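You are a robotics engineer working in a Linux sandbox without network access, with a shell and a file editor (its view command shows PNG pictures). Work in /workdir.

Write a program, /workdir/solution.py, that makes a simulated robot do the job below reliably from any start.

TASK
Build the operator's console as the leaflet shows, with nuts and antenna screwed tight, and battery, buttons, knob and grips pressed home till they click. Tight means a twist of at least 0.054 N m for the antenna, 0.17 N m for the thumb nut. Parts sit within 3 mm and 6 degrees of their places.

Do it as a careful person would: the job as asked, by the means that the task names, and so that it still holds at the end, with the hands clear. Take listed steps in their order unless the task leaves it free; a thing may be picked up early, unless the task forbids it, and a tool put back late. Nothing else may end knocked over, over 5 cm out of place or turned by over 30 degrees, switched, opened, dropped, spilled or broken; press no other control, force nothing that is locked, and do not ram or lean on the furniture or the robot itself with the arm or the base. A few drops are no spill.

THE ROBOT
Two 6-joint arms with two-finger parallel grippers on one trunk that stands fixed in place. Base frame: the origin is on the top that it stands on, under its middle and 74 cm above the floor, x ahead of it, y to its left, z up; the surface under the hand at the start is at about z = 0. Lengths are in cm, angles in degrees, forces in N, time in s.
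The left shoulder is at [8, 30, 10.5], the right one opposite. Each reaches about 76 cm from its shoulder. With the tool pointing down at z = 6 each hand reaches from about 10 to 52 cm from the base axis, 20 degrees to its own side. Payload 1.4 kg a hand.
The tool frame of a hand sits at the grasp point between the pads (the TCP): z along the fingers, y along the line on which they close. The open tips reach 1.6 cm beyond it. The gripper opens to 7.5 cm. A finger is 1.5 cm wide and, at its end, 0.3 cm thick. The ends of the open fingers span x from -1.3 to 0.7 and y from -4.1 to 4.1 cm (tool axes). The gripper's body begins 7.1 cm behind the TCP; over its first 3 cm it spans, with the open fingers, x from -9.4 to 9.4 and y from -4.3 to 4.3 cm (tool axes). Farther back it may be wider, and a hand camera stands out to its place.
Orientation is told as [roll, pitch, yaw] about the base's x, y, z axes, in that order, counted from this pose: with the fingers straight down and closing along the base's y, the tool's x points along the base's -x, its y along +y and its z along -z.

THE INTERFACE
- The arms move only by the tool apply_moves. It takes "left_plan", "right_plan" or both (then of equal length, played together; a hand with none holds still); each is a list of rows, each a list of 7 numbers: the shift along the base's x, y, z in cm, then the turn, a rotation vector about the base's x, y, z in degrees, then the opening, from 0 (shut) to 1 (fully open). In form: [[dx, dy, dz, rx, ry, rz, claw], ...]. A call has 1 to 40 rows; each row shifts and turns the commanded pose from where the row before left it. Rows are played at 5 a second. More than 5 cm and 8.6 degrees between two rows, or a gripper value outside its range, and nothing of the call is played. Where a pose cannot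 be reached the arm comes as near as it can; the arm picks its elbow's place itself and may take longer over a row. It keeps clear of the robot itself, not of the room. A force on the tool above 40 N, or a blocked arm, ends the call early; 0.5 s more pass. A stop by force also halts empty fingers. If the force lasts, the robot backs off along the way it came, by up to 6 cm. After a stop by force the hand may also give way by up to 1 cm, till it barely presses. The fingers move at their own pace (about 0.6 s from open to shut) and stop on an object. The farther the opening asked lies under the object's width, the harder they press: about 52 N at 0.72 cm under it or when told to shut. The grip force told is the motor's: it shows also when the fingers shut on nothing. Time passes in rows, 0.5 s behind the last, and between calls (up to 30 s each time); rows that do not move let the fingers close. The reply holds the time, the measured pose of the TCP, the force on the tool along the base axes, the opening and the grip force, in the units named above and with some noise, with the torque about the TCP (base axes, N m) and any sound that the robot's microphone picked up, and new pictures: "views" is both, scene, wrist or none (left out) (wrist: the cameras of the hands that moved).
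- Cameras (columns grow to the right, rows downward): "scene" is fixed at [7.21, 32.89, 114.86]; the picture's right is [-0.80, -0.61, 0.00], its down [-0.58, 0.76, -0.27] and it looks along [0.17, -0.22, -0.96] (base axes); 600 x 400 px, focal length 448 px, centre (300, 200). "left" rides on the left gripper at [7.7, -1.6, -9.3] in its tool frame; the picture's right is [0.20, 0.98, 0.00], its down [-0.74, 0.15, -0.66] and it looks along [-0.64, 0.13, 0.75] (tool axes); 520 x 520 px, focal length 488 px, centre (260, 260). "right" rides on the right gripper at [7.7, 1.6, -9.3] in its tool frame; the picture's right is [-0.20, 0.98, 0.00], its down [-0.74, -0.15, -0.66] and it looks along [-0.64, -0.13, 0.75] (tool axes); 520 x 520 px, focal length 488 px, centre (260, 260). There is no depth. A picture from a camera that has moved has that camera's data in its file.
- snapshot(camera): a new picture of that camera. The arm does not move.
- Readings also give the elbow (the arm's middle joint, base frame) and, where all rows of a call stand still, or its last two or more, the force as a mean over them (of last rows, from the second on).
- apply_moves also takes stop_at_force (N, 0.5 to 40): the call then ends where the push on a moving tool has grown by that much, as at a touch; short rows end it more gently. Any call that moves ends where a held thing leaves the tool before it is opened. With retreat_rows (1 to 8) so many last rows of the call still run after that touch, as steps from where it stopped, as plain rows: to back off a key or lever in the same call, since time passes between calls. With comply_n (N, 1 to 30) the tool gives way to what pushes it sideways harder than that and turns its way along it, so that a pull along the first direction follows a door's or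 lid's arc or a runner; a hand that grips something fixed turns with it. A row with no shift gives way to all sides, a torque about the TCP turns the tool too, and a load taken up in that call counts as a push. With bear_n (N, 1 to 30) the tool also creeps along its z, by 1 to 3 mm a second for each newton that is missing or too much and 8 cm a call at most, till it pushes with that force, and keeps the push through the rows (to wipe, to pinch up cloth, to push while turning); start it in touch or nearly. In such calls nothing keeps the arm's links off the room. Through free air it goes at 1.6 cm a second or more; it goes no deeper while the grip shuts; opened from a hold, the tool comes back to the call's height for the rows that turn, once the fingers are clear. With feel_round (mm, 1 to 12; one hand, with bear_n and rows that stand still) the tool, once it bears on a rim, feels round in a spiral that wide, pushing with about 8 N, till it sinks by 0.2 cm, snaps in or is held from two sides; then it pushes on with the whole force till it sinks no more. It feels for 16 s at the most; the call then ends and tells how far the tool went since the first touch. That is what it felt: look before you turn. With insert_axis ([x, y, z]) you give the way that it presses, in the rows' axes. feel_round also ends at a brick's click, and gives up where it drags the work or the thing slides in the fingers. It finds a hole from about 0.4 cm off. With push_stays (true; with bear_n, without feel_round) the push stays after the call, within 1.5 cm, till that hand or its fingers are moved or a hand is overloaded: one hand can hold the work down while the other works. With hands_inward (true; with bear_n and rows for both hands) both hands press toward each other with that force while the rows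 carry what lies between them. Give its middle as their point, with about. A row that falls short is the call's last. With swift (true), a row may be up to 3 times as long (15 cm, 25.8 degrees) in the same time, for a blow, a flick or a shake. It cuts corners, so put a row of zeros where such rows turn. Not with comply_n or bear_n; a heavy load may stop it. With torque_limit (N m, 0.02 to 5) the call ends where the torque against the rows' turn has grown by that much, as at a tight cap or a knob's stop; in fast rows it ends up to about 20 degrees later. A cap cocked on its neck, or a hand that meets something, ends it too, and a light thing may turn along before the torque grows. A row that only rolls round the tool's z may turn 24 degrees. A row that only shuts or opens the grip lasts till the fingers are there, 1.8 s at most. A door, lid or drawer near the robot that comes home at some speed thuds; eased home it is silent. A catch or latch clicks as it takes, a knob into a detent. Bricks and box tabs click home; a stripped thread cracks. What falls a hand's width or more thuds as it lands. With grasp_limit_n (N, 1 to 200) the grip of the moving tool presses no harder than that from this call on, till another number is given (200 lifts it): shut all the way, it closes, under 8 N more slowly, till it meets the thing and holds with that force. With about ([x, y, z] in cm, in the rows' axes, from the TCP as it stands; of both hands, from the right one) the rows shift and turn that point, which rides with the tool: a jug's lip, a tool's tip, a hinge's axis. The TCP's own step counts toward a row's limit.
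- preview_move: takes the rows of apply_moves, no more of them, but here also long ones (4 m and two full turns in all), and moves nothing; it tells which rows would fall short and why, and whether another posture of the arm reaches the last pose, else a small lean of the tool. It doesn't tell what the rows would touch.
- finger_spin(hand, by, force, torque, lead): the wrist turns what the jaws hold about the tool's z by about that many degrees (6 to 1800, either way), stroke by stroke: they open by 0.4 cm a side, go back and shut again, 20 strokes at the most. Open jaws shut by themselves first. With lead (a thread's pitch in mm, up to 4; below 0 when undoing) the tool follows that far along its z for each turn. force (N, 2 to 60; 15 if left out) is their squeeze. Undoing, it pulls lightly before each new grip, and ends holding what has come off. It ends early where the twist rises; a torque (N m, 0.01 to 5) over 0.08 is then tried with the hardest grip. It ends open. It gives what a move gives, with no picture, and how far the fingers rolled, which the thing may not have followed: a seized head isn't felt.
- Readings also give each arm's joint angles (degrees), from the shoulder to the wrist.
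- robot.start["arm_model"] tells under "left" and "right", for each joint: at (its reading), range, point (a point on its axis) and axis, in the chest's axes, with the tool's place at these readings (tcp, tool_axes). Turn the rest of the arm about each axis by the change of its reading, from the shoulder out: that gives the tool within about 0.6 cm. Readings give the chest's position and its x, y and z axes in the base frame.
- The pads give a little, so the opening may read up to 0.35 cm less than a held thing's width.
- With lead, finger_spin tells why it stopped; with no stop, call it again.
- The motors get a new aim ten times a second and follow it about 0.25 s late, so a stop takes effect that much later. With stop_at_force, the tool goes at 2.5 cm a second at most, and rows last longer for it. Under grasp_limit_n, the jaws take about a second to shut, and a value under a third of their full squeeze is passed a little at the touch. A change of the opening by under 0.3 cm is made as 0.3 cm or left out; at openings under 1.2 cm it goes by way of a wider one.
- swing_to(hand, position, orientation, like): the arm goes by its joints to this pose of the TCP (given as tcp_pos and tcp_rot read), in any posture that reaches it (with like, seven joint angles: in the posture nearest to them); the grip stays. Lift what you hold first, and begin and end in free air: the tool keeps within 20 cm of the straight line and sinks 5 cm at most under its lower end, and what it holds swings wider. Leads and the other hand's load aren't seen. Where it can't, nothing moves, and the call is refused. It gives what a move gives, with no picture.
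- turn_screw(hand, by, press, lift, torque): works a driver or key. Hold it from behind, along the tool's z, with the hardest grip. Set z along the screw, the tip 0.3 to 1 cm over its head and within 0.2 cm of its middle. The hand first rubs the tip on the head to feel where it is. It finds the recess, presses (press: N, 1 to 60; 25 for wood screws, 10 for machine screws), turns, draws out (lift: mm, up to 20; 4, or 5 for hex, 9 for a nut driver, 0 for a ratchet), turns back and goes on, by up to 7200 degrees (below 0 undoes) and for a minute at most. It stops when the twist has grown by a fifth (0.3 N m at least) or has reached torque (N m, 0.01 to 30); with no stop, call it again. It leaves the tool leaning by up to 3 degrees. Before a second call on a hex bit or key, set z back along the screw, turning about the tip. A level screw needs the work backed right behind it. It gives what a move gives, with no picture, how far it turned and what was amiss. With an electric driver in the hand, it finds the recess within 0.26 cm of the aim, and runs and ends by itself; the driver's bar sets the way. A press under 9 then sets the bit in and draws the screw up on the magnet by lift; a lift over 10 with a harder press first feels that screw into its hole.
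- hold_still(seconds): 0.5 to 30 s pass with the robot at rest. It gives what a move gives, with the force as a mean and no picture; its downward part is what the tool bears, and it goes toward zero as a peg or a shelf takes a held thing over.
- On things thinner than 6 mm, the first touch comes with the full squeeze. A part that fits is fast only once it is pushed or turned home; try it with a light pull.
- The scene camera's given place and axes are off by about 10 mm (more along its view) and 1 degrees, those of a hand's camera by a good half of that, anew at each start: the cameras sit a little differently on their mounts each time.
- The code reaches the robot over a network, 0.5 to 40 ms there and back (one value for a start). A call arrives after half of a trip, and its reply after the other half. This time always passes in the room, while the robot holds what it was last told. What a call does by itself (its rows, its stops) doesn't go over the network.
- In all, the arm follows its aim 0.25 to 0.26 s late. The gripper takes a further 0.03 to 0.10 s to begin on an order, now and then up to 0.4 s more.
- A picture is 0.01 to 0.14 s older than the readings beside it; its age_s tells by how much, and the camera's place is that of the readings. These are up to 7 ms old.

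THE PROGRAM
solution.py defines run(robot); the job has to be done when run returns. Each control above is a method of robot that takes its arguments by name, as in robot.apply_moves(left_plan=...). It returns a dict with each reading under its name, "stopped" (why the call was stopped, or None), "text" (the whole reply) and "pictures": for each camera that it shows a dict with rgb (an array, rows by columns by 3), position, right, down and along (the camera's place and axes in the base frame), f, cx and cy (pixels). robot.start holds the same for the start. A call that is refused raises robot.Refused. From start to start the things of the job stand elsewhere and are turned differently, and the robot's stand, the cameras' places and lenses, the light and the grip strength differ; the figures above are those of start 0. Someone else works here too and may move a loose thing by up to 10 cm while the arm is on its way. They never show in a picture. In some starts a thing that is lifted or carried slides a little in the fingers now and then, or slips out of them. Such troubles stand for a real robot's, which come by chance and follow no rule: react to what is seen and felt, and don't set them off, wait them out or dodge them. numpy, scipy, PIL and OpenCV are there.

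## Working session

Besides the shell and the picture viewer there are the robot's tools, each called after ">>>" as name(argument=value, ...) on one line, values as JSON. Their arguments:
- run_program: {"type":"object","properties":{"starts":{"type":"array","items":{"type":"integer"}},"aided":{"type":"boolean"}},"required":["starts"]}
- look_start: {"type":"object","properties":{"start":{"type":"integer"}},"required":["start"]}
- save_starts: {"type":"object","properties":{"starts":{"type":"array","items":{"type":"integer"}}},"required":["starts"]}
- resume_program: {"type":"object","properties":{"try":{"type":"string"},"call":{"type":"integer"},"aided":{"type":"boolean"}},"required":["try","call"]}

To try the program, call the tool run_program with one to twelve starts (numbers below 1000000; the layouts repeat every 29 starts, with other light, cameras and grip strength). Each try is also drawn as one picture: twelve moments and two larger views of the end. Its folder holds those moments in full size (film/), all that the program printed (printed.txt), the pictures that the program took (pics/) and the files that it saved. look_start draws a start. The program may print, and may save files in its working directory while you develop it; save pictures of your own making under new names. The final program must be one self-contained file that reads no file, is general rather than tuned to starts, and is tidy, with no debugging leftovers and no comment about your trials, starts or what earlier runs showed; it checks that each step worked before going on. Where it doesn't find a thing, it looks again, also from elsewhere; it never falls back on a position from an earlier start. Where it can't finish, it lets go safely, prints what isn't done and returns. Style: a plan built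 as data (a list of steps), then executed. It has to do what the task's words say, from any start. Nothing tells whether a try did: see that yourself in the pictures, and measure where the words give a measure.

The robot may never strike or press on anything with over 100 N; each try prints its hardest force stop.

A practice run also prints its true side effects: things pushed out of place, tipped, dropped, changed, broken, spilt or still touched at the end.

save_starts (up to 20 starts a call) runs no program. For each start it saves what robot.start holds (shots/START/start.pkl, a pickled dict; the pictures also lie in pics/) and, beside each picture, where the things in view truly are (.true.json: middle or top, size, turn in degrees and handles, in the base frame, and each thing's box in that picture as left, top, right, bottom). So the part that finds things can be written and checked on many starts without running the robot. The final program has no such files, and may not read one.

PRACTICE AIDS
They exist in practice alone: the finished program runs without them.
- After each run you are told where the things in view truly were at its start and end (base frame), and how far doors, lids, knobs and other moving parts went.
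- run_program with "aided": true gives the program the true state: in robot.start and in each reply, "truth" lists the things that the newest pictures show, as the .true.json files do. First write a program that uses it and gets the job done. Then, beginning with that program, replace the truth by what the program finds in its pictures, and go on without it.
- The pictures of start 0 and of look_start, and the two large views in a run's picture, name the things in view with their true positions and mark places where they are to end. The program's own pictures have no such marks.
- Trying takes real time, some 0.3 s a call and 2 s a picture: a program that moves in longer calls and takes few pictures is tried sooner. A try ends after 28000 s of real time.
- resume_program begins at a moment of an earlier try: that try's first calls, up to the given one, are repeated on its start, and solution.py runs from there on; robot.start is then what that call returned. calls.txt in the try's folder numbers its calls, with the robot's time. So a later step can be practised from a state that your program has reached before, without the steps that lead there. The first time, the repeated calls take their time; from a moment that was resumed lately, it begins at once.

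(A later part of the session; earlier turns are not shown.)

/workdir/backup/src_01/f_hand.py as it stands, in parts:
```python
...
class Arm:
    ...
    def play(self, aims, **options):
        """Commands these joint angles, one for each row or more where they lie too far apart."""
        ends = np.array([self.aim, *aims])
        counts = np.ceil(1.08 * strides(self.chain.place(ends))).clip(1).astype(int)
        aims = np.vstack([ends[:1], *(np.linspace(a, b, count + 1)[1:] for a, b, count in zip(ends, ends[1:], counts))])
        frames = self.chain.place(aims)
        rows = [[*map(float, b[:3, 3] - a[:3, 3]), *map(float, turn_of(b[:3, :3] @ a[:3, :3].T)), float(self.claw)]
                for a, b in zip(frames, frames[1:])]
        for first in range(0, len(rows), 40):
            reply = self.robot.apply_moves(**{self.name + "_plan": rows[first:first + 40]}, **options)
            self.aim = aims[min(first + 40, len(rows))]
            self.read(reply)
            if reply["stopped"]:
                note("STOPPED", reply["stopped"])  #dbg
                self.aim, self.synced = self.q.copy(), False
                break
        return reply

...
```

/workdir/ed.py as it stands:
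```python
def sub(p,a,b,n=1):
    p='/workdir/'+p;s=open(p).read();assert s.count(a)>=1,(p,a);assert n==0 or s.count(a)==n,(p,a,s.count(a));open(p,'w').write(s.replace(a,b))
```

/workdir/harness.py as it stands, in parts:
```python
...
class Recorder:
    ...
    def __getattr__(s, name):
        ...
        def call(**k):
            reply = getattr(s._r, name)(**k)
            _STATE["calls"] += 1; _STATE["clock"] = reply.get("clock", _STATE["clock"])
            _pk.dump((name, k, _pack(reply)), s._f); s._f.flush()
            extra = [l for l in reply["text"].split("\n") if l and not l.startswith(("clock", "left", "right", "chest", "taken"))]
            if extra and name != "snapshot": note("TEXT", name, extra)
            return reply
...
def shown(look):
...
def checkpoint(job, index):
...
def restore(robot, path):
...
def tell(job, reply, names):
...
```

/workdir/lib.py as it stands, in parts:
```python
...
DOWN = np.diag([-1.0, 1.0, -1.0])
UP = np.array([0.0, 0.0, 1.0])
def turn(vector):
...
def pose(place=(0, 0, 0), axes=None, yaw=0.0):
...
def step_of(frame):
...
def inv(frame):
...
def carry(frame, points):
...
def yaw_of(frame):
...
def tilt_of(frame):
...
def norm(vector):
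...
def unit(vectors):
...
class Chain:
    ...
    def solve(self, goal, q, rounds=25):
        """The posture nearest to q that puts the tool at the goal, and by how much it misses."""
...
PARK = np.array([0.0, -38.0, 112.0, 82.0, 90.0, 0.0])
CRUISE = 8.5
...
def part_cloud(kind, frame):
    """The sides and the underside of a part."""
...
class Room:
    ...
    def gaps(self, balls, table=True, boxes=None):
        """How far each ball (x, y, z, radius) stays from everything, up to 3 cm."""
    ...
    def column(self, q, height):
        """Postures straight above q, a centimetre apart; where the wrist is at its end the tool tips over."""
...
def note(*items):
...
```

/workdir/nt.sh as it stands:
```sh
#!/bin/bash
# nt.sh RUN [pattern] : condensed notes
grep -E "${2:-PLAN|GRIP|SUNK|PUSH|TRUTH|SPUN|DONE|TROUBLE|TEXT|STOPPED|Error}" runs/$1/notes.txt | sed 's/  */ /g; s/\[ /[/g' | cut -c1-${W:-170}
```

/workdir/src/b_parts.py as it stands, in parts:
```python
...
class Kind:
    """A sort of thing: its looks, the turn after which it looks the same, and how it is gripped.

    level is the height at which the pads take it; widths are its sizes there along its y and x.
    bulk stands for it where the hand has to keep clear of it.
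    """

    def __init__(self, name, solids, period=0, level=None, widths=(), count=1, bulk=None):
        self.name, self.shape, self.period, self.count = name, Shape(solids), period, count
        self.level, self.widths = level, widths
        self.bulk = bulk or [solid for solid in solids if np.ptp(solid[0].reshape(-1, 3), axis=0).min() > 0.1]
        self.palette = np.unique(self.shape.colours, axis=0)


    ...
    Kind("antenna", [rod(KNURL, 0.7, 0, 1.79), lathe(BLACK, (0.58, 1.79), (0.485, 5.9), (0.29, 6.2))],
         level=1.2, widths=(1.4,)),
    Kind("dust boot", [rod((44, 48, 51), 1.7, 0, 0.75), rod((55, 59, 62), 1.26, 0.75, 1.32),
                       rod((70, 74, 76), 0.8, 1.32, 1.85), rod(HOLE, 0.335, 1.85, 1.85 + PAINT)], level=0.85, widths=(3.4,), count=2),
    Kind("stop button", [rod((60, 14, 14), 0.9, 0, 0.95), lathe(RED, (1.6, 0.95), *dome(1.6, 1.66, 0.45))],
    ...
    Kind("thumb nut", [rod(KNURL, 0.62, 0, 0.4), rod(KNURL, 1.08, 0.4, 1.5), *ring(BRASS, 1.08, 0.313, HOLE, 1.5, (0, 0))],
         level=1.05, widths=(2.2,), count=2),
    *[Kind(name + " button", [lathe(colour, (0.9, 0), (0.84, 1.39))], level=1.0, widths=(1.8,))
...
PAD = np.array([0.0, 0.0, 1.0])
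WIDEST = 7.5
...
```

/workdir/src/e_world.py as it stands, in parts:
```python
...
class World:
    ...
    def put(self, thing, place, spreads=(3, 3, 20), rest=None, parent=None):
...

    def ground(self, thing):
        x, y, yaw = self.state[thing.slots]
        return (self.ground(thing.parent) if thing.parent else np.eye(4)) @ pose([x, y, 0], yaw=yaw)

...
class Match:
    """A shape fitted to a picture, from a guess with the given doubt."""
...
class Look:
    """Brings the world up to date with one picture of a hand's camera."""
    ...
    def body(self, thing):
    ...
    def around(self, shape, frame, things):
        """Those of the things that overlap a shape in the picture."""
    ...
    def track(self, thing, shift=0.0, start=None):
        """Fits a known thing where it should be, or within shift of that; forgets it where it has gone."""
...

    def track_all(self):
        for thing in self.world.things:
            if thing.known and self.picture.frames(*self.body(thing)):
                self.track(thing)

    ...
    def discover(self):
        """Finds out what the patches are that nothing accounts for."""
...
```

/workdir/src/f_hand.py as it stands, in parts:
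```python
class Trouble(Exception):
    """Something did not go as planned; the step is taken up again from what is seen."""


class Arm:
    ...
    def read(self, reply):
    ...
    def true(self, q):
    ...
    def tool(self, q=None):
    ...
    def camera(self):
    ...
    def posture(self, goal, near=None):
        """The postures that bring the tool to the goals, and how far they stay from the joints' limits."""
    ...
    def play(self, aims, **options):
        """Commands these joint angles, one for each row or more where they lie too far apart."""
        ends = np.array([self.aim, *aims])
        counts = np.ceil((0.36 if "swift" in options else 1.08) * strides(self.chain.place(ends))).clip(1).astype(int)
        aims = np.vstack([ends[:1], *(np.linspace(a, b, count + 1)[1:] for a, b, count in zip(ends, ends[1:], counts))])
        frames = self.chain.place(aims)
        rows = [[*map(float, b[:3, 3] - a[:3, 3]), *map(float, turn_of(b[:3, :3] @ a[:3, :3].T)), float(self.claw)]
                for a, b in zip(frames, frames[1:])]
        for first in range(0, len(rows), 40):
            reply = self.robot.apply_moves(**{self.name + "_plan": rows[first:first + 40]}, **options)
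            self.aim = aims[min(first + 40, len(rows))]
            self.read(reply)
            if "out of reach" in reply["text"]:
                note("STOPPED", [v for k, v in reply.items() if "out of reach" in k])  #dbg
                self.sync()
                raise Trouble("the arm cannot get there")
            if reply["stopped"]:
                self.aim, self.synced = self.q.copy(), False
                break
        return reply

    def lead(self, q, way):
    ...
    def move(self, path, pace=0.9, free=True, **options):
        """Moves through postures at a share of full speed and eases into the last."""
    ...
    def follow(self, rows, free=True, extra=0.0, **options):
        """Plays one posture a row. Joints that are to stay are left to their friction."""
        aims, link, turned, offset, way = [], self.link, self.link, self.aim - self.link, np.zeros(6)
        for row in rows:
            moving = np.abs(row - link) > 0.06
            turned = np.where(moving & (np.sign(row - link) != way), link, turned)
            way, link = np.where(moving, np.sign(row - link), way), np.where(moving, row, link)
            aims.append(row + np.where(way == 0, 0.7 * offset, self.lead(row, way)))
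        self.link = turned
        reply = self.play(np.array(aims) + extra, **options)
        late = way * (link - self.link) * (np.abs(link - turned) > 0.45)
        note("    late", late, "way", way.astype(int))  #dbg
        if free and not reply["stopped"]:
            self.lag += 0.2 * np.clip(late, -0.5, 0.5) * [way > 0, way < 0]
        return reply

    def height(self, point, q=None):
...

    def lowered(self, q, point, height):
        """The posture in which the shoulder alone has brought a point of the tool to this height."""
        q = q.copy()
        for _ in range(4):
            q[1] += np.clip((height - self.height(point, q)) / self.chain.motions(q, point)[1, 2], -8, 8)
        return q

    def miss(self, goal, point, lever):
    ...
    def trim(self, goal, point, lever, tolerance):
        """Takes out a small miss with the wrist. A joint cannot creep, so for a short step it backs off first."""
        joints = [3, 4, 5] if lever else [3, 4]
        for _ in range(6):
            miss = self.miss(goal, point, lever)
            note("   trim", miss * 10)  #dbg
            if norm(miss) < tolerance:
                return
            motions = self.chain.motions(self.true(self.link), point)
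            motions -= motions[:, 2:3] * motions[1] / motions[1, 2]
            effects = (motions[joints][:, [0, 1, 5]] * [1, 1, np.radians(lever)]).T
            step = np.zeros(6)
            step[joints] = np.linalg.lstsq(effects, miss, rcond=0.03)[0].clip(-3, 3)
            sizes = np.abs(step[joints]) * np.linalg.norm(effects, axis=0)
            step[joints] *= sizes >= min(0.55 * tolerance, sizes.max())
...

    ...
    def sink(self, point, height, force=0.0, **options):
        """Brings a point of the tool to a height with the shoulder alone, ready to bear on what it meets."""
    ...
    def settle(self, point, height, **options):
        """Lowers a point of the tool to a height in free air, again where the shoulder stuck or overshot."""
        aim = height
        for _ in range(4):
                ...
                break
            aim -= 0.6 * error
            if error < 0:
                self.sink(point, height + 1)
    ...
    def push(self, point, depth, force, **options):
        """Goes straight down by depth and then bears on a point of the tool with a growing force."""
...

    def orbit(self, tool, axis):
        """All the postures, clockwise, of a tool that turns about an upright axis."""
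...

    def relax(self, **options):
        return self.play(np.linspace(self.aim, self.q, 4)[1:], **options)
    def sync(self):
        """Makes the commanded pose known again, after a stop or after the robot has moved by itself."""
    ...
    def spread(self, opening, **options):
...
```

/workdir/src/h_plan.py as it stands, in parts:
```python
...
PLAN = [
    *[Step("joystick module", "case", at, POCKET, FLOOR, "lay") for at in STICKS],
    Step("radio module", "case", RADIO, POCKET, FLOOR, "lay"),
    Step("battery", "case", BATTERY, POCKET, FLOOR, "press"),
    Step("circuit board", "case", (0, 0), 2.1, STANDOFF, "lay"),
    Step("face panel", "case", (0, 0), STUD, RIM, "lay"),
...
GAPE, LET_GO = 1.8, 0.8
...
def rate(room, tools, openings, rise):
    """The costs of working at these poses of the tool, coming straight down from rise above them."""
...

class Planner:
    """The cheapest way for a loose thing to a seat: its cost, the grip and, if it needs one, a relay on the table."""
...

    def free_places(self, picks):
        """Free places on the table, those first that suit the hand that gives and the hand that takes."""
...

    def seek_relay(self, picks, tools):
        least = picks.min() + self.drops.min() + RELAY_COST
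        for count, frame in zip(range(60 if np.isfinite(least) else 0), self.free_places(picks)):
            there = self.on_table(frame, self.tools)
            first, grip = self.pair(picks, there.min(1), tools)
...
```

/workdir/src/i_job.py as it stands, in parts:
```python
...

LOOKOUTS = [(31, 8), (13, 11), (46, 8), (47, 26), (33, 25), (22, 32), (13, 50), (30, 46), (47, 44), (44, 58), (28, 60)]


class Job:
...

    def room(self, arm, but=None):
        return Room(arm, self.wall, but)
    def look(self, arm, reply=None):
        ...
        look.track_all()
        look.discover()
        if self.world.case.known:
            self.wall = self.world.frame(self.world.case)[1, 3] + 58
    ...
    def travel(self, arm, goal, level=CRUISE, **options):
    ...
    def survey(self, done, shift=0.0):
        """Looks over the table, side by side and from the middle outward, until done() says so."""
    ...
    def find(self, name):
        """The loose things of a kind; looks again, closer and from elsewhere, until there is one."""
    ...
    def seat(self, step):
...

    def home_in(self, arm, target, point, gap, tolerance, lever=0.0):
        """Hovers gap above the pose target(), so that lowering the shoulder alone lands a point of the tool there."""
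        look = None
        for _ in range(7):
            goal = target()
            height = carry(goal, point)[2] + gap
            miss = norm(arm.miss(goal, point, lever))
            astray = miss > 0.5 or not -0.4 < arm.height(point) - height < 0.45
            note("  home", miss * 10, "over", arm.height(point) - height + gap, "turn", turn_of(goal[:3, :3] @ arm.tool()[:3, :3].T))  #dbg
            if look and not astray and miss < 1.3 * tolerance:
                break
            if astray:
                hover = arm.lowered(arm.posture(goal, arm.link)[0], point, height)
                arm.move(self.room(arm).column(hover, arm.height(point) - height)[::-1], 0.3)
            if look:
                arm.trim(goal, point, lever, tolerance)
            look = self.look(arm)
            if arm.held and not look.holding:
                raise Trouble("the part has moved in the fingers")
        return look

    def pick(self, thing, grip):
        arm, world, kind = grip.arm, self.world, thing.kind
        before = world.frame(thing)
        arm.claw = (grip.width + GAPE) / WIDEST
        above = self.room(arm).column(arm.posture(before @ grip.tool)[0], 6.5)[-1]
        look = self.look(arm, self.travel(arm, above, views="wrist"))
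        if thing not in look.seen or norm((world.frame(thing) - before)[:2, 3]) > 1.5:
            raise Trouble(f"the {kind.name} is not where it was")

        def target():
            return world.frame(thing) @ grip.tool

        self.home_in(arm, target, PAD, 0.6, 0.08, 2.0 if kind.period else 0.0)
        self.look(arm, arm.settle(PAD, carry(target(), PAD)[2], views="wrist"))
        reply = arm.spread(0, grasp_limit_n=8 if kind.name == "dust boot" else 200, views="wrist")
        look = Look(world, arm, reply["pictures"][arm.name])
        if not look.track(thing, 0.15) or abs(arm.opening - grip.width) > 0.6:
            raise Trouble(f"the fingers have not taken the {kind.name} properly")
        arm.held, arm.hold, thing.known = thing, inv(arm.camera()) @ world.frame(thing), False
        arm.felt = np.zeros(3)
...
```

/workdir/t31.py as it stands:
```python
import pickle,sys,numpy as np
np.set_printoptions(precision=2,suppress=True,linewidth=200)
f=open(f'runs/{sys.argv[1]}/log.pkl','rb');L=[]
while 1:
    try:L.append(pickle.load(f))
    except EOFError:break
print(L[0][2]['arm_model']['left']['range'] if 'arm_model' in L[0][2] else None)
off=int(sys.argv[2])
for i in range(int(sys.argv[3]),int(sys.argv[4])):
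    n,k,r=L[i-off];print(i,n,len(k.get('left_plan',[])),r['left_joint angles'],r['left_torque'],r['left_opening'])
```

```bash
cd /workdir; echo $PYTHONPATH; NOTES=/dev/null python t32.py; rm -f log.pkl
```

```text
20 j5 [ 121. -118.] j3 [65. 65. 64. 63. 63. 63. 63. 63. 63. 63. 63. 64. 64. 65.] elbow 119.0
26 j5 [ 124. -120.] j3 [63. 63. 63. 63. 63. 64. 64. 64. 64. 64. 63. 63. 63. 63.] elbow 105.0
32 j5 [ 126. -121.] j3 [63. 64. 65. 66. 67. 68. 68. 68. 68. 67. 66. 65. 64. 63.] elbow 88.0
36 j5 [ 127. -121.] j3 [65. 66. 68. 69. 71. 72. 73. 73. 72. 71. 70. 68. 67. 66.] elbow 73.0
38 j5 [ 128. -122.] j3 [67. 68. 70. 72. 74. 75. 76. 76. 76. 74. 72. 70. 69. 67.] elbow 65.0
40 j5 [ 128. -122.] j3 [69. 70. 72. 75. 77. 79. 80. 81. 80. 78. 75. 73. 71. 69.] elbow 55.0
42 j5 [ 129. -122.] j3 [71. 73. 75. 78. 82. 84. 86. 87. 85. 82. 79. 76. 74. 72.] elbow 41.0
44 j5 [ 129. -122.] j3 [ 74.  76.  79.  83.  88.  95.  96.  97. 100.  90.  85.  81.  77.  75.] elbow 14.0
left [-1.61 -0.22 -0.41  3.04 -4.08  1.45] [ 0.18  0.1  -0.6   0.05 -0.48 -0.01] [-1.65  0.19 -0.47  2.91 -4.4   1.58]
right [ 0.46 -0.11  0.83 -0.21  1.57 -1.37] [-0.17 -0.1   0.12 -0.3  -0.62 -0.02] [ 0.44 -0.16  0.8  -0.01  1.59 -1.4 ]
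```

```bash
cd /workdir; awk -F'[][ ]' '$2>=746 && $2<=761' runs/018_start0/notes.txt | grep -vE "track|blob|stops so far: 1'\]" | sed 's/  */ /g; s/\[ /[/g' | cut -c1-230; ls runs/018_start0/looks | tr '\n' ' ' | tail -c 400; python t31.py 018_start0 213 755 762
```

```text
[747 1244s] late [-0.99 -0.6 0.11 0.2 -0.16 -0.86] way [-1 -1 1 -1 1 -1]
[748 1247s] late [-0.25 -0.39 -0.73 0.28 0.22 -0.02] way [-1 1 -1 1 -1 1]
[748 1247s] LOOK left [14.57 35.73 8.07] seen ['yellow button', 'white button']
[748 1247s] home 20.90 over 6.36 turn [-0.53 0.05 0.63]
[749 1250s] late [-0. -0.58 0.98 0.12 -0. 0. ] way [-1 1 1 -1 1 1]
[750 1250s] LOOK left [15.11 36.21 2.34] seen ['yellow button']
[750 1250s] home 5.05 over 0.58 turn [-3.82 3.07 -0.11]
[751 1251s] late [0. 0.42 0.72 -0. 0. 0. ] way [1 -1 1 -1 -1 0]
[751 1251s] trim [-3.19 -4.33 -0. ]
[752 1252s] late [-0. 0. -0. 0.31 0. 0. ] way [0 0 0 1 0 0]
[752 1252s] trim [-1.04 -1.55 0. ]
[753 1254s] late [0. -0. 0. 0.18 0. 0. ] way [0 0 0 1 0 0]
[753 1254s] trim [-0.61 -1.03 0. ]
[754 1255s] late [0. 0. -0. 0.24 0. 0. ] way [0 0 0 1 0 0]
[754 1255s] trim [-0.75 -1.19 0. ]
[755 1257s] late [-0. 0. -0. -0.08 0. 0. ] way [0 0 0 1 0 0]
[755 1257s] trim [0.58 0.44 0. ]
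[756 1257s] LOOK left [14.94 36.02 2.51] seen ['yellow button']
[756 1257s] home 0.66 over 0.75 turn [-3.39 2.66 -0.08]
[757 1258s] late [0. 1.88 0. -0. 0. 0. ] way [0 1 0 0 0 0]
[757 1258s] settle 1.15
[758 1260s] TEXT apply_moves ['stops so far: 2, the hardest at 46 N', 'stopped in row 8 (left hand): the force on the tool passed its limit at 46 N (the readings are from after the stop); the commanded pose is now the measured one
[758 1260s] late [0. 9.78 0. -0. 0. 0. ] way [0 1 0 0 0 0]
[758 1260s] settle 2.89
[759 1262s] TEXT apply_moves ['stops so far: 3, the hardest at 46 N', 'stopped in row 6 (left hand): the force on the tool passed its limit at 40 N (the readings are from after the stop); the commanded pose is now the measured one
[759 1262s] late [0. 27.05 0. -0. 0. 0. ] way [0 1 0 0 0 0]
[759 1262s] settle 4.25
[760 1264s] TEXT apply_moves ['stops so far: 4, the hardest at 54 N', 'stopped in row 5 (left hand): the force on the tool passed its limit at 54 N (the readings are from after the stop); the commanded pose is now the measured one
[760 1264s] late [0. 31.91 0. -0. 0. 0. ] way [0 1 0 0 0 0]
[760 1264s] settle 4.24
[760 1264s] LOOK left [15.63 36.36 5.76] seen ['yellow button']
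[761 1265s] TEXT apply_moves ['stops so far: 4, the hardest at 54 N']
[761 1265s] TROUBLE the fingers have not taken the yellow button properly
[761 1265s] PLAN yellow button 13.59 left [14.14 34.7 ] lean [-45. -0.] [33. 48.]
jpg 0626.jpg 0642.jpg 0658.jpg 0668.jpg 0684.jpg 0694.jpg 0696.jpg 0697.jpg 0699.jpg 0707.jpg 0713.jpg 0716.jpg 0717.jpg 0718.jpg 0720.jpg 0725.jpg 0726.jpg 0729.jpg 0731.jpg 0736.jpg 0737.jpg 0743.jpg 0745.jpg 0748.jpg 0750.jpg 0756.jpg 0760.jpg 0763.jpg 0765.jpg 0768.jpg 0772.jpg 0776.jpg 0779.jpg 0781.jpg 0787.jpg 0791.jpg 0794.jpg 0796.jpg 0798.jpg 0802.jpg 0805.jpg 0807.jpg 0814.jpg 0818.jpg [[-148.0, 173.0], [-88.0, 118.0], [0.0, 0.0], [2.0, 175.0], [-88.0, 88.0], [2.0, 178.0], [-118.0, 118.0]]
755 apply_moves 5 [-48.9, 18.7, 0.0, 128.8, 71.1, 85.7, 7.6] [0.04, 0.01, 0.05] 3.55Traceback (most recent call last):
  File "/workdir/t31.py", line 10, in <module>
    n,k,r=L[i-off];print(i,n,len(k.get('left_plan',[])),r['left_joint angles'],r['left_torque'],r['left_opening'])
                                                        ~^^^^^^^^^^^^^^^^^^^^^
KeyError: 'left_joint angles'
```

```bash
cd /workdir; python - <<'E'
from ed import sub
p='src/f_hand.py'
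sub(p,'''            if "out of reach" in reply["text"]:
                note("STOPPED", [v for k, v in reply.items() if "out of reach" in k])  #dbg
                self.sync()
                raise Trouble("the arm cannot get there")
            if reply["stopped"]:
                self.aim, self.synced = self.q.copy(), False
                break
        return reply
''','''            if reply["stopped"] or "out of reach" in reply["text"]:
                note("STOPPED", [v for k, v in reply.items() if "out of reach" in k])  #dbg
                self.sync()
                raise Trouble(reply["stopped"] or "the arm cannot get there")
        return reply
''')
sub(p,'''counts = np.ceil((0.36 if "swift" in options else 1.08) * strides''','''counts = np.ceil(1.08 * strides''')
sub(p,'''        if free and not reply["stopped"]:
''','''        if free:
''')
sub(p,'''    def lowered(self, q, point, height):
        """The posture in which the shoulder alone has brought a point of the tool to this height."""
        q = q.copy()
        for _ in range(4):
            q[1] += np.clip((height - self.height(point, q)) / self.chain.motions(q, point)[1, 2], -8, 8)
        return q
''','''    def ascent(self, q, point):
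        """The joints' turns that raise a point of the tool by a centimetre: the shoulder's alone, unless it is near."""
        motions = self.chain.motions(self.true(q), point)
        share = np.clip((0.85 + unit(motions[1, :3])[2]) / 0.15, 0, 1)
        way = -(1 - share) * np.eye(6)[1] / norm(motions[1, :3]) + share * np.linalg.solve(motions.T, np.eye(6)[2])
        return way / (way @ motions[:, 2])

    def lowered(self, q, point, height):
        """The posture in which a point of the tool has been brought to this height."""
        for _ in range(4):
            q = q + np.clip(height - self.height(point, q), -3, 3) * self.ascent(q, point)
        return q
''')
sub(p,'''            motions -= motions[:, 2:3] * motions[1] / motions[1, 2]
''','''            motions -= motions[:, 2:3] * (self.ascent(self.link, point) @ motions)
''')
sub(p,'''            aim -= 0.6 * error
''','''            aim = np.clip(aim - 0.6 * error, height - 0.6, height + 0.6)
''')
a='''    def orbit(self, tool, axis):'''
s=open(p).read();i=s.index(a);j=s.index("    def relax(")
s=s[:i]+'''    def orbit(self, tool, axis, way):
        """The postures of a tool that turns one way about an upright axis, as far as it can."""
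        yaws = way * np.arange(0, 241, NOTCH)
        near = self.link + np.outer(yaws, np.eye(6)[5])
        postures, margins = self.posture(np.array([pose(axis, yaw=yaw) @ pose(-axis) @ tool for yaw in yaws]), near)
        usable = ((margins[1:] > 4) | (np.diff(margins) > 0)) & (np.abs(np.diff(postures, axis=0)).max(1) < 2 * NOTCH)
        return postures[:1 + np.append(usable, False).argmin()]

'''+s[j:]
s=s.replace('''class Trouble(Exception):''','''NOTCH = 6.0


class Trouble(Exception):''')
open(p,'w').write(s)
E
grep -n "synced" src/*.py
```

```text
src/f_hand.py:20:        self.aim, self.synced = self.q.copy(), False
src/f_hand.py:203:        self.aim, self.synced = self.q.copy(), True
src/i_job.py:42:        if not arm.synced:
```

```bash
cd /workdir; python - <<'E'
from ed import sub
p='src/i_job.py';s=open(p).read()
a=s.index("    def home_in(self")
s=s[:a]+'''    def home_in(self, arm, target, point, gap, tolerance, lever=0.0):
        """Hovers gap above the pose target(), so that lowering the shoulder alone lands a point of the tool there."""
        look = None
        for count in range(7):
            goal = target()
            height = carry(goal, point)[2]
            miss = norm(arm.miss(goal, point, lever))
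            tilt = tilt_of(goal @ inv(arm.tool(arm.lowered(arm.link, point, height))))
            astray = miss > 0.5 or not -0.4 < arm.height(point) - height - gap < 0.45 or tilt > 3 + 0.5 * count
            note("  home", miss * 10, "over", arm.height(point) - height, "tilt", tilt)  #dbg
            if look and not astray and miss < 1.3 * tolerance:
                break
            if astray:
                hover = arm.lowered(arm.posture(goal, arm.link)[0], point, height + gap)
                arm.move(self.room(arm).column(hover, arm.height(point) - height - gap)[::-1], 0.3)
            if look:
                arm.trim(goal, point, lever, tolerance)
            look = self.look(arm)
        return look

    def pick(self, thing, grip):
        arm, world, kind = grip.arm, self.world, thing.kind
        before = world.frame(thing)
        arm.claw = (grip.width + GAPE) / WIDEST
        above = self.room(arm).column(arm.posture(before @ grip.tool)[0], 6.5)[-1]
        look = self.look(arm, self.travel(arm, above, views="wrist"))
        if thing not in look.seen:
            world.lose(thing, before[:2, 3])
        if thing not in look.seen or norm((world.frame(thing) - before)[:2, 3]) > 1.5:
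            raise Trouble(f"the {kind.name} is not where it was")

        def target():
            return world.frame(thing) @ grip.tool

        self.home_in(arm, target, PAD, 0.6, 0.08, 2.0 if kind.period else 0.0)
        self.look(arm, arm.settle(PAD, carry(target(), PAD)[2], views="wrist"))
        reply = arm.spread(0, grasp_limit_n=kind.squeeze, views="wrist")
        look = Look(world, arm, reply["pictures"][arm.name])
        if not look.track(thing, 0.15) or abs(arm.opening - grip.width) > 0.6:
            raise Trouble(f"the fingers have not taken the {kind.name} properly")
        arm.held, arm.hold, thing.known = thing, inv(arm.camera()) @ world.frame(thing), False
        arm.felt = np.zeros(3)
        note("GRIP", kind.name, arm.name, "opening", arm.opening, "pad in part", carry(inv(arm.grip()), PAD), "off", step_of(inv(grip.tool) @ inv(arm.grip())))  #dbg
        shown(look)  #dbg

    def bring(self, arm, frame, rise):
        """Carries the held part to rise above a pose or one that is as good; returns the turn between the two."""
        kind = arm.held.kind
        turns = np.array([pose(yaw=yaw) for yaw in range(0, 360, kind.period or 10)])
        for _ in range(4):
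            room, grip = self.room(arm), arm.grip()
            tools = frame @ turns @ inv(grip)
            costs = np.min([rate(room, pose(UP * lift) @ tools, arm.opening + LET_GO, min(rise, 2.5) - lift) + 20 * lift
                            for lift in (0, 0.4)], axis=0)
            if not np.isfinite(costs.min()):
                raise Trouble("the hand cannot get there with this grip")
            if kind.tight:
                costs -= 0.2 * np.cumprod([np.roll(np.isfinite(costs), count) for count in range(20)], axis=0).sum(0)
            best = costs.argmin()
            self.look(arm, self.travel(arm, room.column(arm.posture(tools[best])[0], rise)[-1], 3, views="wrist"))
            if norm(step_of(inv(grip) @ arm.grip()) / [1, 1, 1, 10, 10, 10]) < 0.5:
                return turns[best]
        raise Trouble("the part keeps sliding in the fingers")

    def let_go(self, arm):
        """Opens the fingers, rises and looks down."""
        arm.held = None
        if not arm.claw:
            arm.spread(arm.opening + LET_GO + 0.2, grasp_limit_n=200)
        return self.look(arm, arm.move(self.room(arm).column(arm.link, 6.5)[1:], 0.4, views="wrist"))

    def set_down(self, arm, frame):
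        thing = arm.held
        frame = frame @ self.bring(arm, frame, 2.5)
        point = arm.grip()[:3, 3]
        arm.move(self.room(arm).column(arm.posture(frame @ inv(arm.grip()), arm.link)[0], 2)[::-1], 0.2, False)
        arm.sink(point, -0.2, 2)
        arm.relax()
        there = arm.tool() @ arm.grip()
        self.world.put(thing, [*there[:2, 3], yaw_of(there)], (0.3, 0.3, 3))
        self.let_go(arm)

    def fetch(self, step):
        """Takes a step's part in a grip with which it can be fitted; returns the arm that has it."""
        for _ in range(3):
            things = [thing for thing in self.world.things if thing.step == step] or self.find(step.part)
            plans = [Planner([self.room(arm, thing) for arm in self.arms], thing, self.seat(step), step) for thing in things]
            plan = min(plans, key=lambda one: one.cost)
            note("PLAN", step.part, plan.cost, plan.grip.arm.name, plan.frame[:2, 3], "lean", np.degrees(np.arcsin(-plan.grip.tool[2, :2])), None if plan.relay is None else plan.relay[:2, 3])  #dbg
            if not np.isfinite(plan.cost):
                break
            self.pick(plan.thing, plan.grip)
            if plan.relay is None:
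                return plan.grip.arm
            self.set_down(plan.grip.arm, plan.relay)
        raise Trouble(f"no grip suits the {step.part}")

    def engage(self, arm, step):
        """Brings the held part into its pocket or onto its pin."""
        thing, depth = arm.held, step.entry - step.seat
        lever = min(thing.kind.shape.size / 2.7, 11) if thing.kind.period else 0.0
        turned = self.bring(arm, self.seat(step), max(depth + 1.8, 4.6 if lever > 10 else 0))

        def target():
            return self.seat(step) @ turned @ pose(UP * depth) @ inv(arm.grip())

        def touch(aside, tolerance, reach, force):
            """Comes down on the entry and tells how far under it the part seems to have got."""
            point = arm.grip()[:3, 3]
            self.home_in(arm, lambda: target() @ pose(aside), point, 0.6, tolerance, lever)
            self.look(arm, arm.sink(point, step.entry - reach, force, views="wrist"))
            note("SUNK", step.part, aside, "below entry", step.entry - arm.height(point), step_of(inv(self.seat(step) @ turned) @ arm.tool() @ arm.grip()))  #dbg
            tell(self, arm.reply, [step.part])  #dbg
            return step.entry - arm.height(point)

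        def back_off(under):
            ray = unit(arm.hold[:3, 3])
            arm.felt += ray * under / (arm.camera()[2, :3] @ ray)
            arm.sink(arm.grip()[:3, 3], step.entry + 0.7)

        least = 0.55 * min(depth, 0.9)
        if step.base != "case" or step.action == "screw":
            back_off(touch([0, 0.55, 0], 0.12, 0.5, 3))
            least = 0.2
        for _ in range(5):
            under = touch([0, 0, 0], 0.05, 0.4 if step.action == "screw" else 0.8, 4)
            if under > least:
                base, place = self.base(step)
                spreads = (0.06, 0.06, 0.3 + 0.8 / max(lever, 1))
                self.world.put(thing, [*place, yaw_of(turned)], spreads, pose(UP * (step.entry - under)), base)
                thing.step, thing.known = step, False
                return
            back_off(under)
            least = 0.2
        raise Trouble(f"the {step.part} does not go in")

    def lay(self, arm, step):
        point = arm.grip()[:3, 3]
        reply = arm.push(point, max(arm.height(point) - step.seat, 0), 3)
        note("PUSH lay", step_of(inv(self.seat(step)) @ arm.tool() @ arm.grip()), reply[arm.name + "_force"])  #dbg
        tell(self, reply, [step.part])  #dbg

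    def press(self, arm, step):
        for force in (8, 14, 20, 26, 32):
            reply = arm.push(arm.grip()[:3, 3], 0.2, force)
            note("PUSH", force, step_of(inv(self.seat(step)) @ arm.tool() @ arm.grip()), reply[arm.name + "_force"])  #dbg
            tell(self, reply, [step.part])  #dbg
            if "snap" in reply["text"] or "click" in reply["text"]:
                return
        raise Trouble(f"the {step.part} does not click")

    def stroke(self, arm, point, twists, enough):
        """Turns what the hand grips as far as the wrist goes, a little at a time; returns the angle and the twist."""
        postures, done, twist = arm.orbit(arm.tool(), carry(arm.tool(), point), -1)[1:], 0, 0.0
        while done < len(postures) and twist < enough:
            part = postures[done:done + (1 if twist > 0.06 else 4)]
            twists.append(arm.move(part, 0.95, False)[arm.name + "_torque"][2])
            done, twist = done + len(part), twists[-1] - np.median(twists)
            note("SPUN", done * NOTCH, "twist", twist, twists[-1], arm.reply[arm.name + "_force"], "pad", arm.height(PAD))  #dbg
            tell(self, arm.reply, ["thumb nut", "antenna"])  #dbg
        return done * NOTCH, twist

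    def regrip(self, arm, thing):
        """Opens the fingers round a part on its thread, turns them back and shuts them again."""
        width, height = arm.opening, thing.rest[2, 3] + thing.kind.level
        arm.relax()
        arm.held = None
        arm.spread(width + 2.0)

        def target():
            yaw = yaw_of(arm.tool() @ pose(axes=DOWN))
            return pose([*self.world.ground(thing)[:2, 3], height], turn([0, 0, yaw]) @ DOWN) @ pose(-PAD)

        look = self.look(arm, arm.move(arm.orbit(target(), carry(target(), PAD), 1), free=False, views="wrist"))
        note("SPUN back", carry(arm.tool(), PAD) - carry(target(), PAD), "rest", thing.rest[2, 3])  #dbg
        look.gauge(thing)  #dbg
        if abs(arm.height(PAD) - height) > 0.25:
            arm.settle(PAD, height)
        arm.trim(target(), PAD, 0, 0.15)
        arm.spread(0)
        note("SPUN grip", carry(arm.tool(), PAD) - carry(target(), PAD), arm.opening)  #dbg
        if abs(arm.opening - width) > 0.35:
            raise Trouble(f"the fingers have missed the {thing.kind.name}")

    def screw(self, arm, step):
        thing, point, twists = arm.held, arm.grip()[:3, 3], [IDLE_TWIST] * 5
        enough, height = thing.kind.tight + 0.11, thing.rest[2, 3]
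        arm.relax()
        for _ in range(50):
            angle, twist = self.stroke(arm, point, twists, enough)
            height -= PITCH * angle / 360
            thing.rest[2, 3], point = max(height, step.seat), PAD
            note("STROKE", angle, height, twist)  #dbg
            if twist >= enough:
                return
            if height < step.seat - 0.5:
                break
            self.regrip(arm, thing)
        raise Trouble(f"the {step.part} does not get tight")

    def install(self, step):
        """Does one step of the plan, anew from what is seen where something goes wrong; tells whether it is done."""
        for _ in range(6):
            try:
                arm = self.fetch(step)
                thing = arm.held
                if not thing.step:
                    self.engage(arm, step)
                getattr(self, step.action)(arm, step)
                arm.relax()
                look = self.let_go(arm)
                thing.rest[2, 3], thing.known = step.seat, True
                look.gauge(thing)
                tell(self, arm.reply, [step.part])  #dbg
                note("DONE", step.part)  #dbg
                return True
            except (Trouble, self.robot.Refused) as trouble:
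                note("TROUBLE", str(trouble))  #dbg
                self.recover(step)
        return False

    def recover(self, step):
        """Leaves the hands empty and in free air."""
        for arm in self.arms:
            thing = arm.held
            if thing and not thing.step and arm.opening > 0.5:
                for frame, _ in zip(free_places(self.room(arm), thing.kind, [arm], arm.tool()[:2, 3]), range(4)):
                    with suppress(Trouble):
                        self.set_down(arm, frame)
                        break
            elif thing and not thing.step:
                self.world.lose(thing, arm.tool()[:2, 3])
            if not arm.claw or arm.height(PAD) < CRUISE:
                with suppress(Trouble):
                    self.let_go(arm)
        for thing in self.world.things:
            thing.known |= thing.step == step
'''
s=s.replace('''        look.discover()
''','''        if arm.held and not look.holding:
            shown(look)  #dbg
            raise Trouble("the part has moved in the fingers")
        look.discover()
''')
s=s.replace('''        if not arm.synced:
            arm.sync()
        reply = arm.move(path, **options)
        if reply["stopped"]:
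            raise Trouble(reply["stopped"])
        return reply
''','''        return arm.move(path, **options)
''')
s=s.replace('''(44, 58), (28, 60)]
''','''(44, 58), (28, 60)]
PITCH, IDLE_TWIST = 0.1, 0.05
''')
s=s.replace('''    def room(self, arm, but=None):''','''    def begin(self):
        for arm in self.arms:
            self.look(arm, self.robot.start)
            arm.sync()
        self.survey(lambda: all(thing.known for thing in self.world.things))

    def room(self, arm, but=None):''')
open(p,'w').write(s)
sub('src/f_hand.py',"        self.aim, self.synced = self.q.copy(), False\n\n    def read","        self.aim = self.q.copy()\n\n    def read")
sub('src/f_hand.py',"self.aim, self.synced = self.q.copy(), True","self.aim = self.q.copy()")
p='src/h_plan.py';s=open(p).read()
a=s.index("    def free_places(self");b=s.index("    def seek_relay")
s=s[:a]+s[b:]
s=s.replace('''class Planner:''','''def free_places(room, kind, arms, near):
    """Free places on the table for a thing, those first that suit these arms."""
    frames = np.array([pose([x, y, 0], yaw=yaw) for x in range(13, 50, 2) for y in range(-48, 49, 2)
                       for yaw in range(0, kind.period or 1, 30)])
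    spots = frames[:, :2, 3]
    strain = sum(((np.linalg.norm(spots - arm.chain.pivots[0, :2], axis=1) - 33) / 6) ** 2 for arm in arms)
    strain += np.linalg.norm(spots - near, axis=1) / 20
    cloud = part_cloud(kind, np.eye(4))
    cloud = cloud[cloud[:, 2] < 0.5][::2 if kind.shape.size > 10 else 1, :3]
    chosen = []
    for frame in frames[strain.argsort()]:
        if all(norm(frame[:2, 3] - other[:2, 3]) > 3.5 or abs(yaw_of(inv(frame) @ other)) > 20 for other in chosen):
            gap = room.gaps(np.c_[carry(frame, cloud), np.zeros(len(cloud))], table=False).min()
            if gap > (1.2 if kind.shape.size > 10 else 2.4):
                chosen.append(frame)
                yield frame


class Planner:''')
s=s.replace('''        for count, frame in zip(range(60 if np.isfinite(least) else 0), self.free_places(picks)):
''','''        arms = [self.rooms[costs.reshape(2, -1).min(1).argmin()].arm for costs in (picks, self.drops)]
        places = free_places(self.rooms[0], self.thing.kind, arms, self.frame[:2, 3])
        for count, frame in zip(range(60 if np.isfinite(least) else 0), places):
''')
open(p,'w').write(s)
p='src/b_parts.py'
sub(p,'''    bulk stands for it where the hand has to keep clear of it.
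''','''    bulk stands for it where the hand has to keep clear of it. squeeze is the grip force (N) that it bears,
    tight the twist (N m) to which it has to be screwed.
''')
sub(p,"count=1, bulk=None):","count=1, bulk=None, squeeze=200, tight=0.0):")
sub(p,"self.level, self.widths = level, widths","self.level, self.widths, self.squeeze, self.tight = level, widths, squeeze, tight")
sub(p,"level=1.2, widths=(1.4,)),","level=1.2, widths=(1.4,), tight=0.054),")
sub(p,"level=0.85, widths=(3.4,), count=2),","\n         level=0.85, widths=(3.4,), count=2, squeeze=8),")
sub(p,"level=1.05, widths=(2.2,), count=2),","level=1.05, widths=(2.2,), count=2, tight=0.17),")
p='src/e_world.py'
sub(p,'''    def ground(self, thing):''','''    def lose(self, thing, near):
        """A thing is not where it was thought to be; the search for it will begin near that place."""
        thing.known, thing.parent, thing.step = False, None, None
        self.hints.append((2.0, thing.kind.name, near))

    def ground(self, thing):''')
sub(p,'''    def track_all(self):''','''    def gauge(self, thing):
        """Fits a part that may not be down on its seat."""
        shape, frame = self.body(thing)
        slopes = self.world.slopes(self.arm, self.world.frame(thing), thing)
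        doubt = slopes @ self.world.cov @ slopes.T + np.diag(np.square([0, 0, 0.3, 2, 2, 0]))
        others = self.around(shape, frame, [other for other in self.world.things if other is not thing])
        match = Match(self.picture, shape, frame, doubt, others)
        note("GAUGE", thing.kind.name, "edges", match.edges, "like", match.sight.likeness, "surprise", match.surprise, "share", match.sight.share, match.step)  #dbg
        return match

    def track_all(self):''')
E
cat > x_run.py <<'E'
RESUME=None;UPTO=19
def run(robot):
    import traceback
    if RESUME: job=restore(robot,f'/workdir/runs/{RESUME[0]}/ck{RESUME[1]:02d}.pkl');first=RESUME[1]
    else:
        job=Job(Recorder(robot));first=0
        job.begin()
    n=first
    try:
        for n in range(first,UPTO):
            checkpoint(job,n)
            if not job.install(PLAN[n]): print('FAILED step',n);break
        else:
            checkpoint(job,UPTO)
            for arm in job.arms: job.travel(arm,PARK)
    except Exception as e:
        print('step',n,repr(e));note(traceback.format_exc())
    print('cpu',round(_tm.process_time()))
E
sed -i 's/l.startswith(("clock", "left", "right", "chest", "taken"))/l.startswith(("clock", "left", "right", "chest", "taken", "stops so far"))/' harness.py
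./go.sh 018_start0 8 19; tail -3 runs/018_start0/calls.txt; grep -n " 86[34]\." runs/018_start0/calls.txt | head
```

```text
[543 864s] CHECKPOINT 8 call 543
817 1345.8 s apply_moves
818 1347.3 s apply_moves
819 1348.5 s apply_moves
542:542 863.2 s apply_moves
543:543 864.5 s apply_moves
```

>>> resume_program(try="018_start0", call=543, aided=true)

```text
start 0: the program ran to its end; ended at 1293 s after 260 calls; force stops 0; side effects: none; picture: runs/019_start0/film.png
truly, at the start (base frame, cm): circuit board middle [48.1, -9.4, 2.1], turned -73.0 degrees; face panel middle [47.7, 41.0, 1.0], turned -90.0 degrees; radio module middle [17.2, -5.1, 2.3], turned 30.0 degrees; joystick module middle [48.4, 11.2, 3.6], turned 26.0 degrees; dust boot middle [30.9, 40.1, 1.0], turned 146.0 degrees; joystick module middle [26.7, -15.0, 3.6], turned -139.0 degrees; dust boot middle [24.0, -35.3, 1.0], turned -17.0 degrees; battery middle [45.8, 3.3, 1.2], turned 7.0 degrees; antenna middle [39.6, -35.9, 3.1], turned -120.0 degrees; ball grip middle [31.5, 55.7, 1.4], turned -33.0 degrees; thumb nut middle [13.8, 39.5, 0.8], turned -20.0 degrees; ball grip middle [18.8, -29.1, 1.4], turned -98.0 degrees; thumb nut middle [15.3, 4.2, 0.8], turned -105.0 degrees; green button middle [45.6, -41.1, 0.7], turned -24.0 degrees; yellow button middle [15.1, 34.9, 0.7], turned -12.0 degrees; blue button middle [53.6, 8.9, 0.7], turned 172.0 degrees
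truly, at the end (base frame, cm): circuit board middle [31.7, 8.1, 3.3], turned -90.0 degrees; face panel middle [31.7, 8.0, 5.0], turned -90.0 degrees; joystick module middle [27.7, 16.0, 4.3], turned 0.0 degrees; dust boot middle [30.9, 40.1, 1.0], turned 146.0 degrees; joystick module middle [27.7, 0.0, 4.3], turned 90.0 degrees; dust boot middle [24.0, -35.3, 1.0], turned -17.0 degrees; antenna middle [36.1, 0.2, 7.6], turned -48.0 degrees; ball grip middle [31.5, 55.7, 1.4], turned -33.0 degrees; thumb nut middle [32.3, -2.8, 5.1], turned 41.0 degrees; ball grip middle [18.8, -29.1, 1.4], turned -98.0 degrees; thumb nut middle [32.4, 18.8, 5.1], turned -14.0 degrees; green button middle [19.8, 0.3, 0.7], turned 44.0 degrees; yellow button middle [15.1, 34.9, 0.7], turned -12.0 degrees; blue button middle [53.6, 8.9, 0.7], turned 172.0 degrees; white button middle [25.3, 37.3, 0.7], turned -151.0 degrees; dial knob middle [24.6, 28.8, 0.9], turned 161.0 degrees
FAILED step 9
cpu 31
```

```bash
cd /workdir; W=150 ./nt.sh 019_start0 "STROKE|TROUBLE|TEXT|STOPPED|PLAN|DONE|SUNK|PUSH|GAUGE|GRIP" | head -70;  grep -E "SPUN [0-9]|TRUTH antenna" runs/019_start0/notes.txt | sed 's/  */ /g; s/\[ /[/g; s/TRUTH antenna/   T/' | cut -c1-100 | tail -25
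```

```text
[543 0s] PLAN antenna 4.07 right [38.88 -36.37] lean [-0. -0.] None
[549 876s] GRIP antenna right opening 1.26 pad in part [0.05 0.02 1.15] off [-0.05 -0.02 0.05 0.25 -0.23 0.11]
[553 883s] SUNK antenna [0, 0.55, 0] below entry 0.16 [-0.29 0.25 0.74 -0.47 -0.14 0.29]
[562 896s] SUNK antenna [0, 0, 0] below entry -0.03 [0.07 -0.21 0.93 -1.21 -1.37 0.35]
[576 914s] SUNK antenna [0, 0, 0] below entry 0.48 [-0.13 0.03 0.42 -0.39 -0.64 0.35]
[587 932s] STROKE 228.00 4.76 0.00
[590 942s] GAUGE antenna edges 0.59 like 0.50 surprise 0.71 share 1.00 [-0.06 -0.03 -0.03 -0.32 0.46 0.06]
[601 960s] STROKE 234.00 4.69 0.00
[604 970s] GAUGE antenna edges 0.60 like 0.49 surprise 0.48 share 1.00 [-0.04 -0.04 0.02 -0.13 0.05 0.01]
[615 988s] STROKE 234.00 4.63 -0.03
[618 998s] GAUGE antenna edges 0.58 like 0.51 surprise 0.52 share 1.00 [-0.04 -0.04 0.02 0.02 0.22 -0.14]
[629 1016s] STROKE 234.00 4.56 -0.02
[632 1026s] GAUGE antenna edges 0.59 like 0.47 surprise 0.13 share 1.00 [-0.02 -0.02 -0.01 0. 0.07 -0.02]
[641 1041s] STROKE 168.00 4.52 0.26
[644 1044s] GAUGE antenna edges 0.72 like 0.47 surprise 0.88 share 1.00 [-0.04 -0.05 0.08 0.74 -0.18 0.02]
[644 1044s] DONE antenna
[644 1044s] PLAN green button 7.59 right [45.18 -41.36] lean [-0. -0.] None
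[654 1059s] GRIP green button right opening 1.66 pad in part [0.02 -0.01 1.03] off [-0. -0.01 -0.03 0.52 -0.38 -1.11]
[660 1069s] TROUBLE the part has moved in the fingers
[667 1079s] PLAN green button 4.75 left [19.15 2.25] lean [-0. -0.] None
[679 1102s] GRIP green button left opening 1.66 pad in part [-0.04 -0.02 1.06] off [0.05 0.03 -0.06 -0.23 -0.7 0.81]
[683 1111s] SUNK green button [0, 0.55, 0] below entry 0.08 [-0.45 0.3 0.82 0.01 -0.24 -0.49]
[694 1126s] TROUBLE the part has moved in the fingers
[701 1140s] PLAN green button 4.76 left [18.86 0.23] lean [-0. -0.] None
[708 1148s] GRIP green button left opening 1.66 pad in part [-0.02 0. 0.98] off [0.01 0.02 0.02 0.19 -0.42 4.57]
[709 1155s] TROUBLE the part has moved in the fingers
[716 1169s] PLAN green button 4.76 left [19.07 0.28] lean [-0. -0.] None
[725 1180s] GRIP green button left opening 1.64 pad in part [-0.02 -0. 0.97] off [0.01 0. 0.03 -0.89 -0.2 1.94]
[729 1186s] SUNK green button [0, 0.55, 0] below entry 0.10 [-0.65 0.18 0.76 1.04 -0.19 0.62]
[736 1194s] TROUBLE the part has moved in the fingers
[743 1205s] PLAN green button 4.77 left [19.06 -0.13] lean [-0. -0.] None
[752 1216s] GRIP green button left opening 1.64 pad in part [-0.05 -0.08 1.05] off [0.09 0.02 -0.05 -0.35 0.05 1.96]
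[753 1222s] TROUBLE the part has moved in the fingers
[760 1237s] PLAN green button 4.77 left [19.01 -0.01] lean [-0. -0.] None
[770 1249s] GRIP green button left opening 1.64 pad in part [-0.02 -0.02 0.99] off [0.03 -0. 0.01 -0.76 -0.21 2.42]
[774 1255s] SUNK green button [0, 0.55, 0] below entry 0.19 [-0.59 0.17 0.71 0.01 0.02 0.38]
[796 1282s] TROUBLE the part has moved in the fingers
[625 1009s] SPUN 144.00 twist -0.01 0.04 [5.0, 4.0, 1.5] pad 5.79
[625 1009s]    T [36.1 0.2 7.7] -162.00 tilt 0 foot [4.6, 10.8]
[626 1011s] SPUN 168.00 twist -0.02 0.03 [3.4, 2.5, 1.9] pad 5.79
[626 1011s]    T [36.1 0.2 7.7] 174.00 tilt 0 foot [4.6, 10.8]
[627 1012s] SPUN 192.00 twist 0.01 0.06 [3.5, 3.0, 0.7] pad 5.81
[627 1012s]    T [36.1 0.2 7.7] 150.00 tilt 0 foot [4.6, 10.8]
[628 1014s] SPUN 216.00 twist -0.03 0.02 [3.2, 3.0, 1.5] pad 5.82
[628 1014s]    T [36. 0.2 7.7] 126.00 tilt 0 foot [4.6, 10.8]
[629 1016s] SPUN 234.00 twist -0.02 0.03 [4.5, 2.5, 1.5] pad 5.83
[629 1016s]    T [36.1 0.2 7.7] 107.00 tilt 0 foot [4.6, 10.8]
[635 1030s] SPUN 24.00 twist 0.01 0.06 [-2.8, -2.8, -0.2] pad 5.54
[635 1030s]    T [36.1 0.2 7.7] 83.00 tilt 0 foot [4.6, 10.8]
[636 1032s] SPUN 48.00 twist 0.00 0.05 [-3.8, -2.3, 1.3] pad 5.49
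[636 1032s]    T [36. 0.2 7.7] 60.00 tilt 0 foot [4.5, 10.8]
[637 1034s] SPUN 72.00 twist -0.02 0.03 [-3.6, -4.7, 0.2] pad 5.50
[637 1034s]    T [36.1 0.2 7.6] 36.00 tilt 0 foot [4.5, 10.7]
[638 1035s] SPUN 96.00 twist 0.01 0.06 [-3.4, -4.5, -0.3] pad 5.49
[638 1035s]    T [36.1 0.2 7.6] 12.00 tilt 0 foot [4.5, 10.7]
[639 1037s] SPUN 120.00 twist -0.02 0.03 [-3.6, -4.4, -0.6] pad 5.47
[639 1037s]    T [36.1 0.2 7.6] -12.00 tilt 0 foot [4.5, 10.7]
[640 1039s] SPUN 144.00 twist 0.04 0.09 [5.3, 4.8, 2.2] pad 5.58
[640 1039s]    T [36.1 0.2 7.6] -36.00 tilt 0 foot [4.5, 10.7]
[641 1041s] SPUN 168.00 twist 0.26 0.31 [4.9, 3.0, 2.1] pad 5.59
[641 1041s]    T [36.1 0.2 7.6] -48.00 tilt 0 foot [4.5, 10.7]
[644 1044s]    T [36.1 0.2 7.6] -48.00 tilt 0 foot [4.5, 10.7]
```

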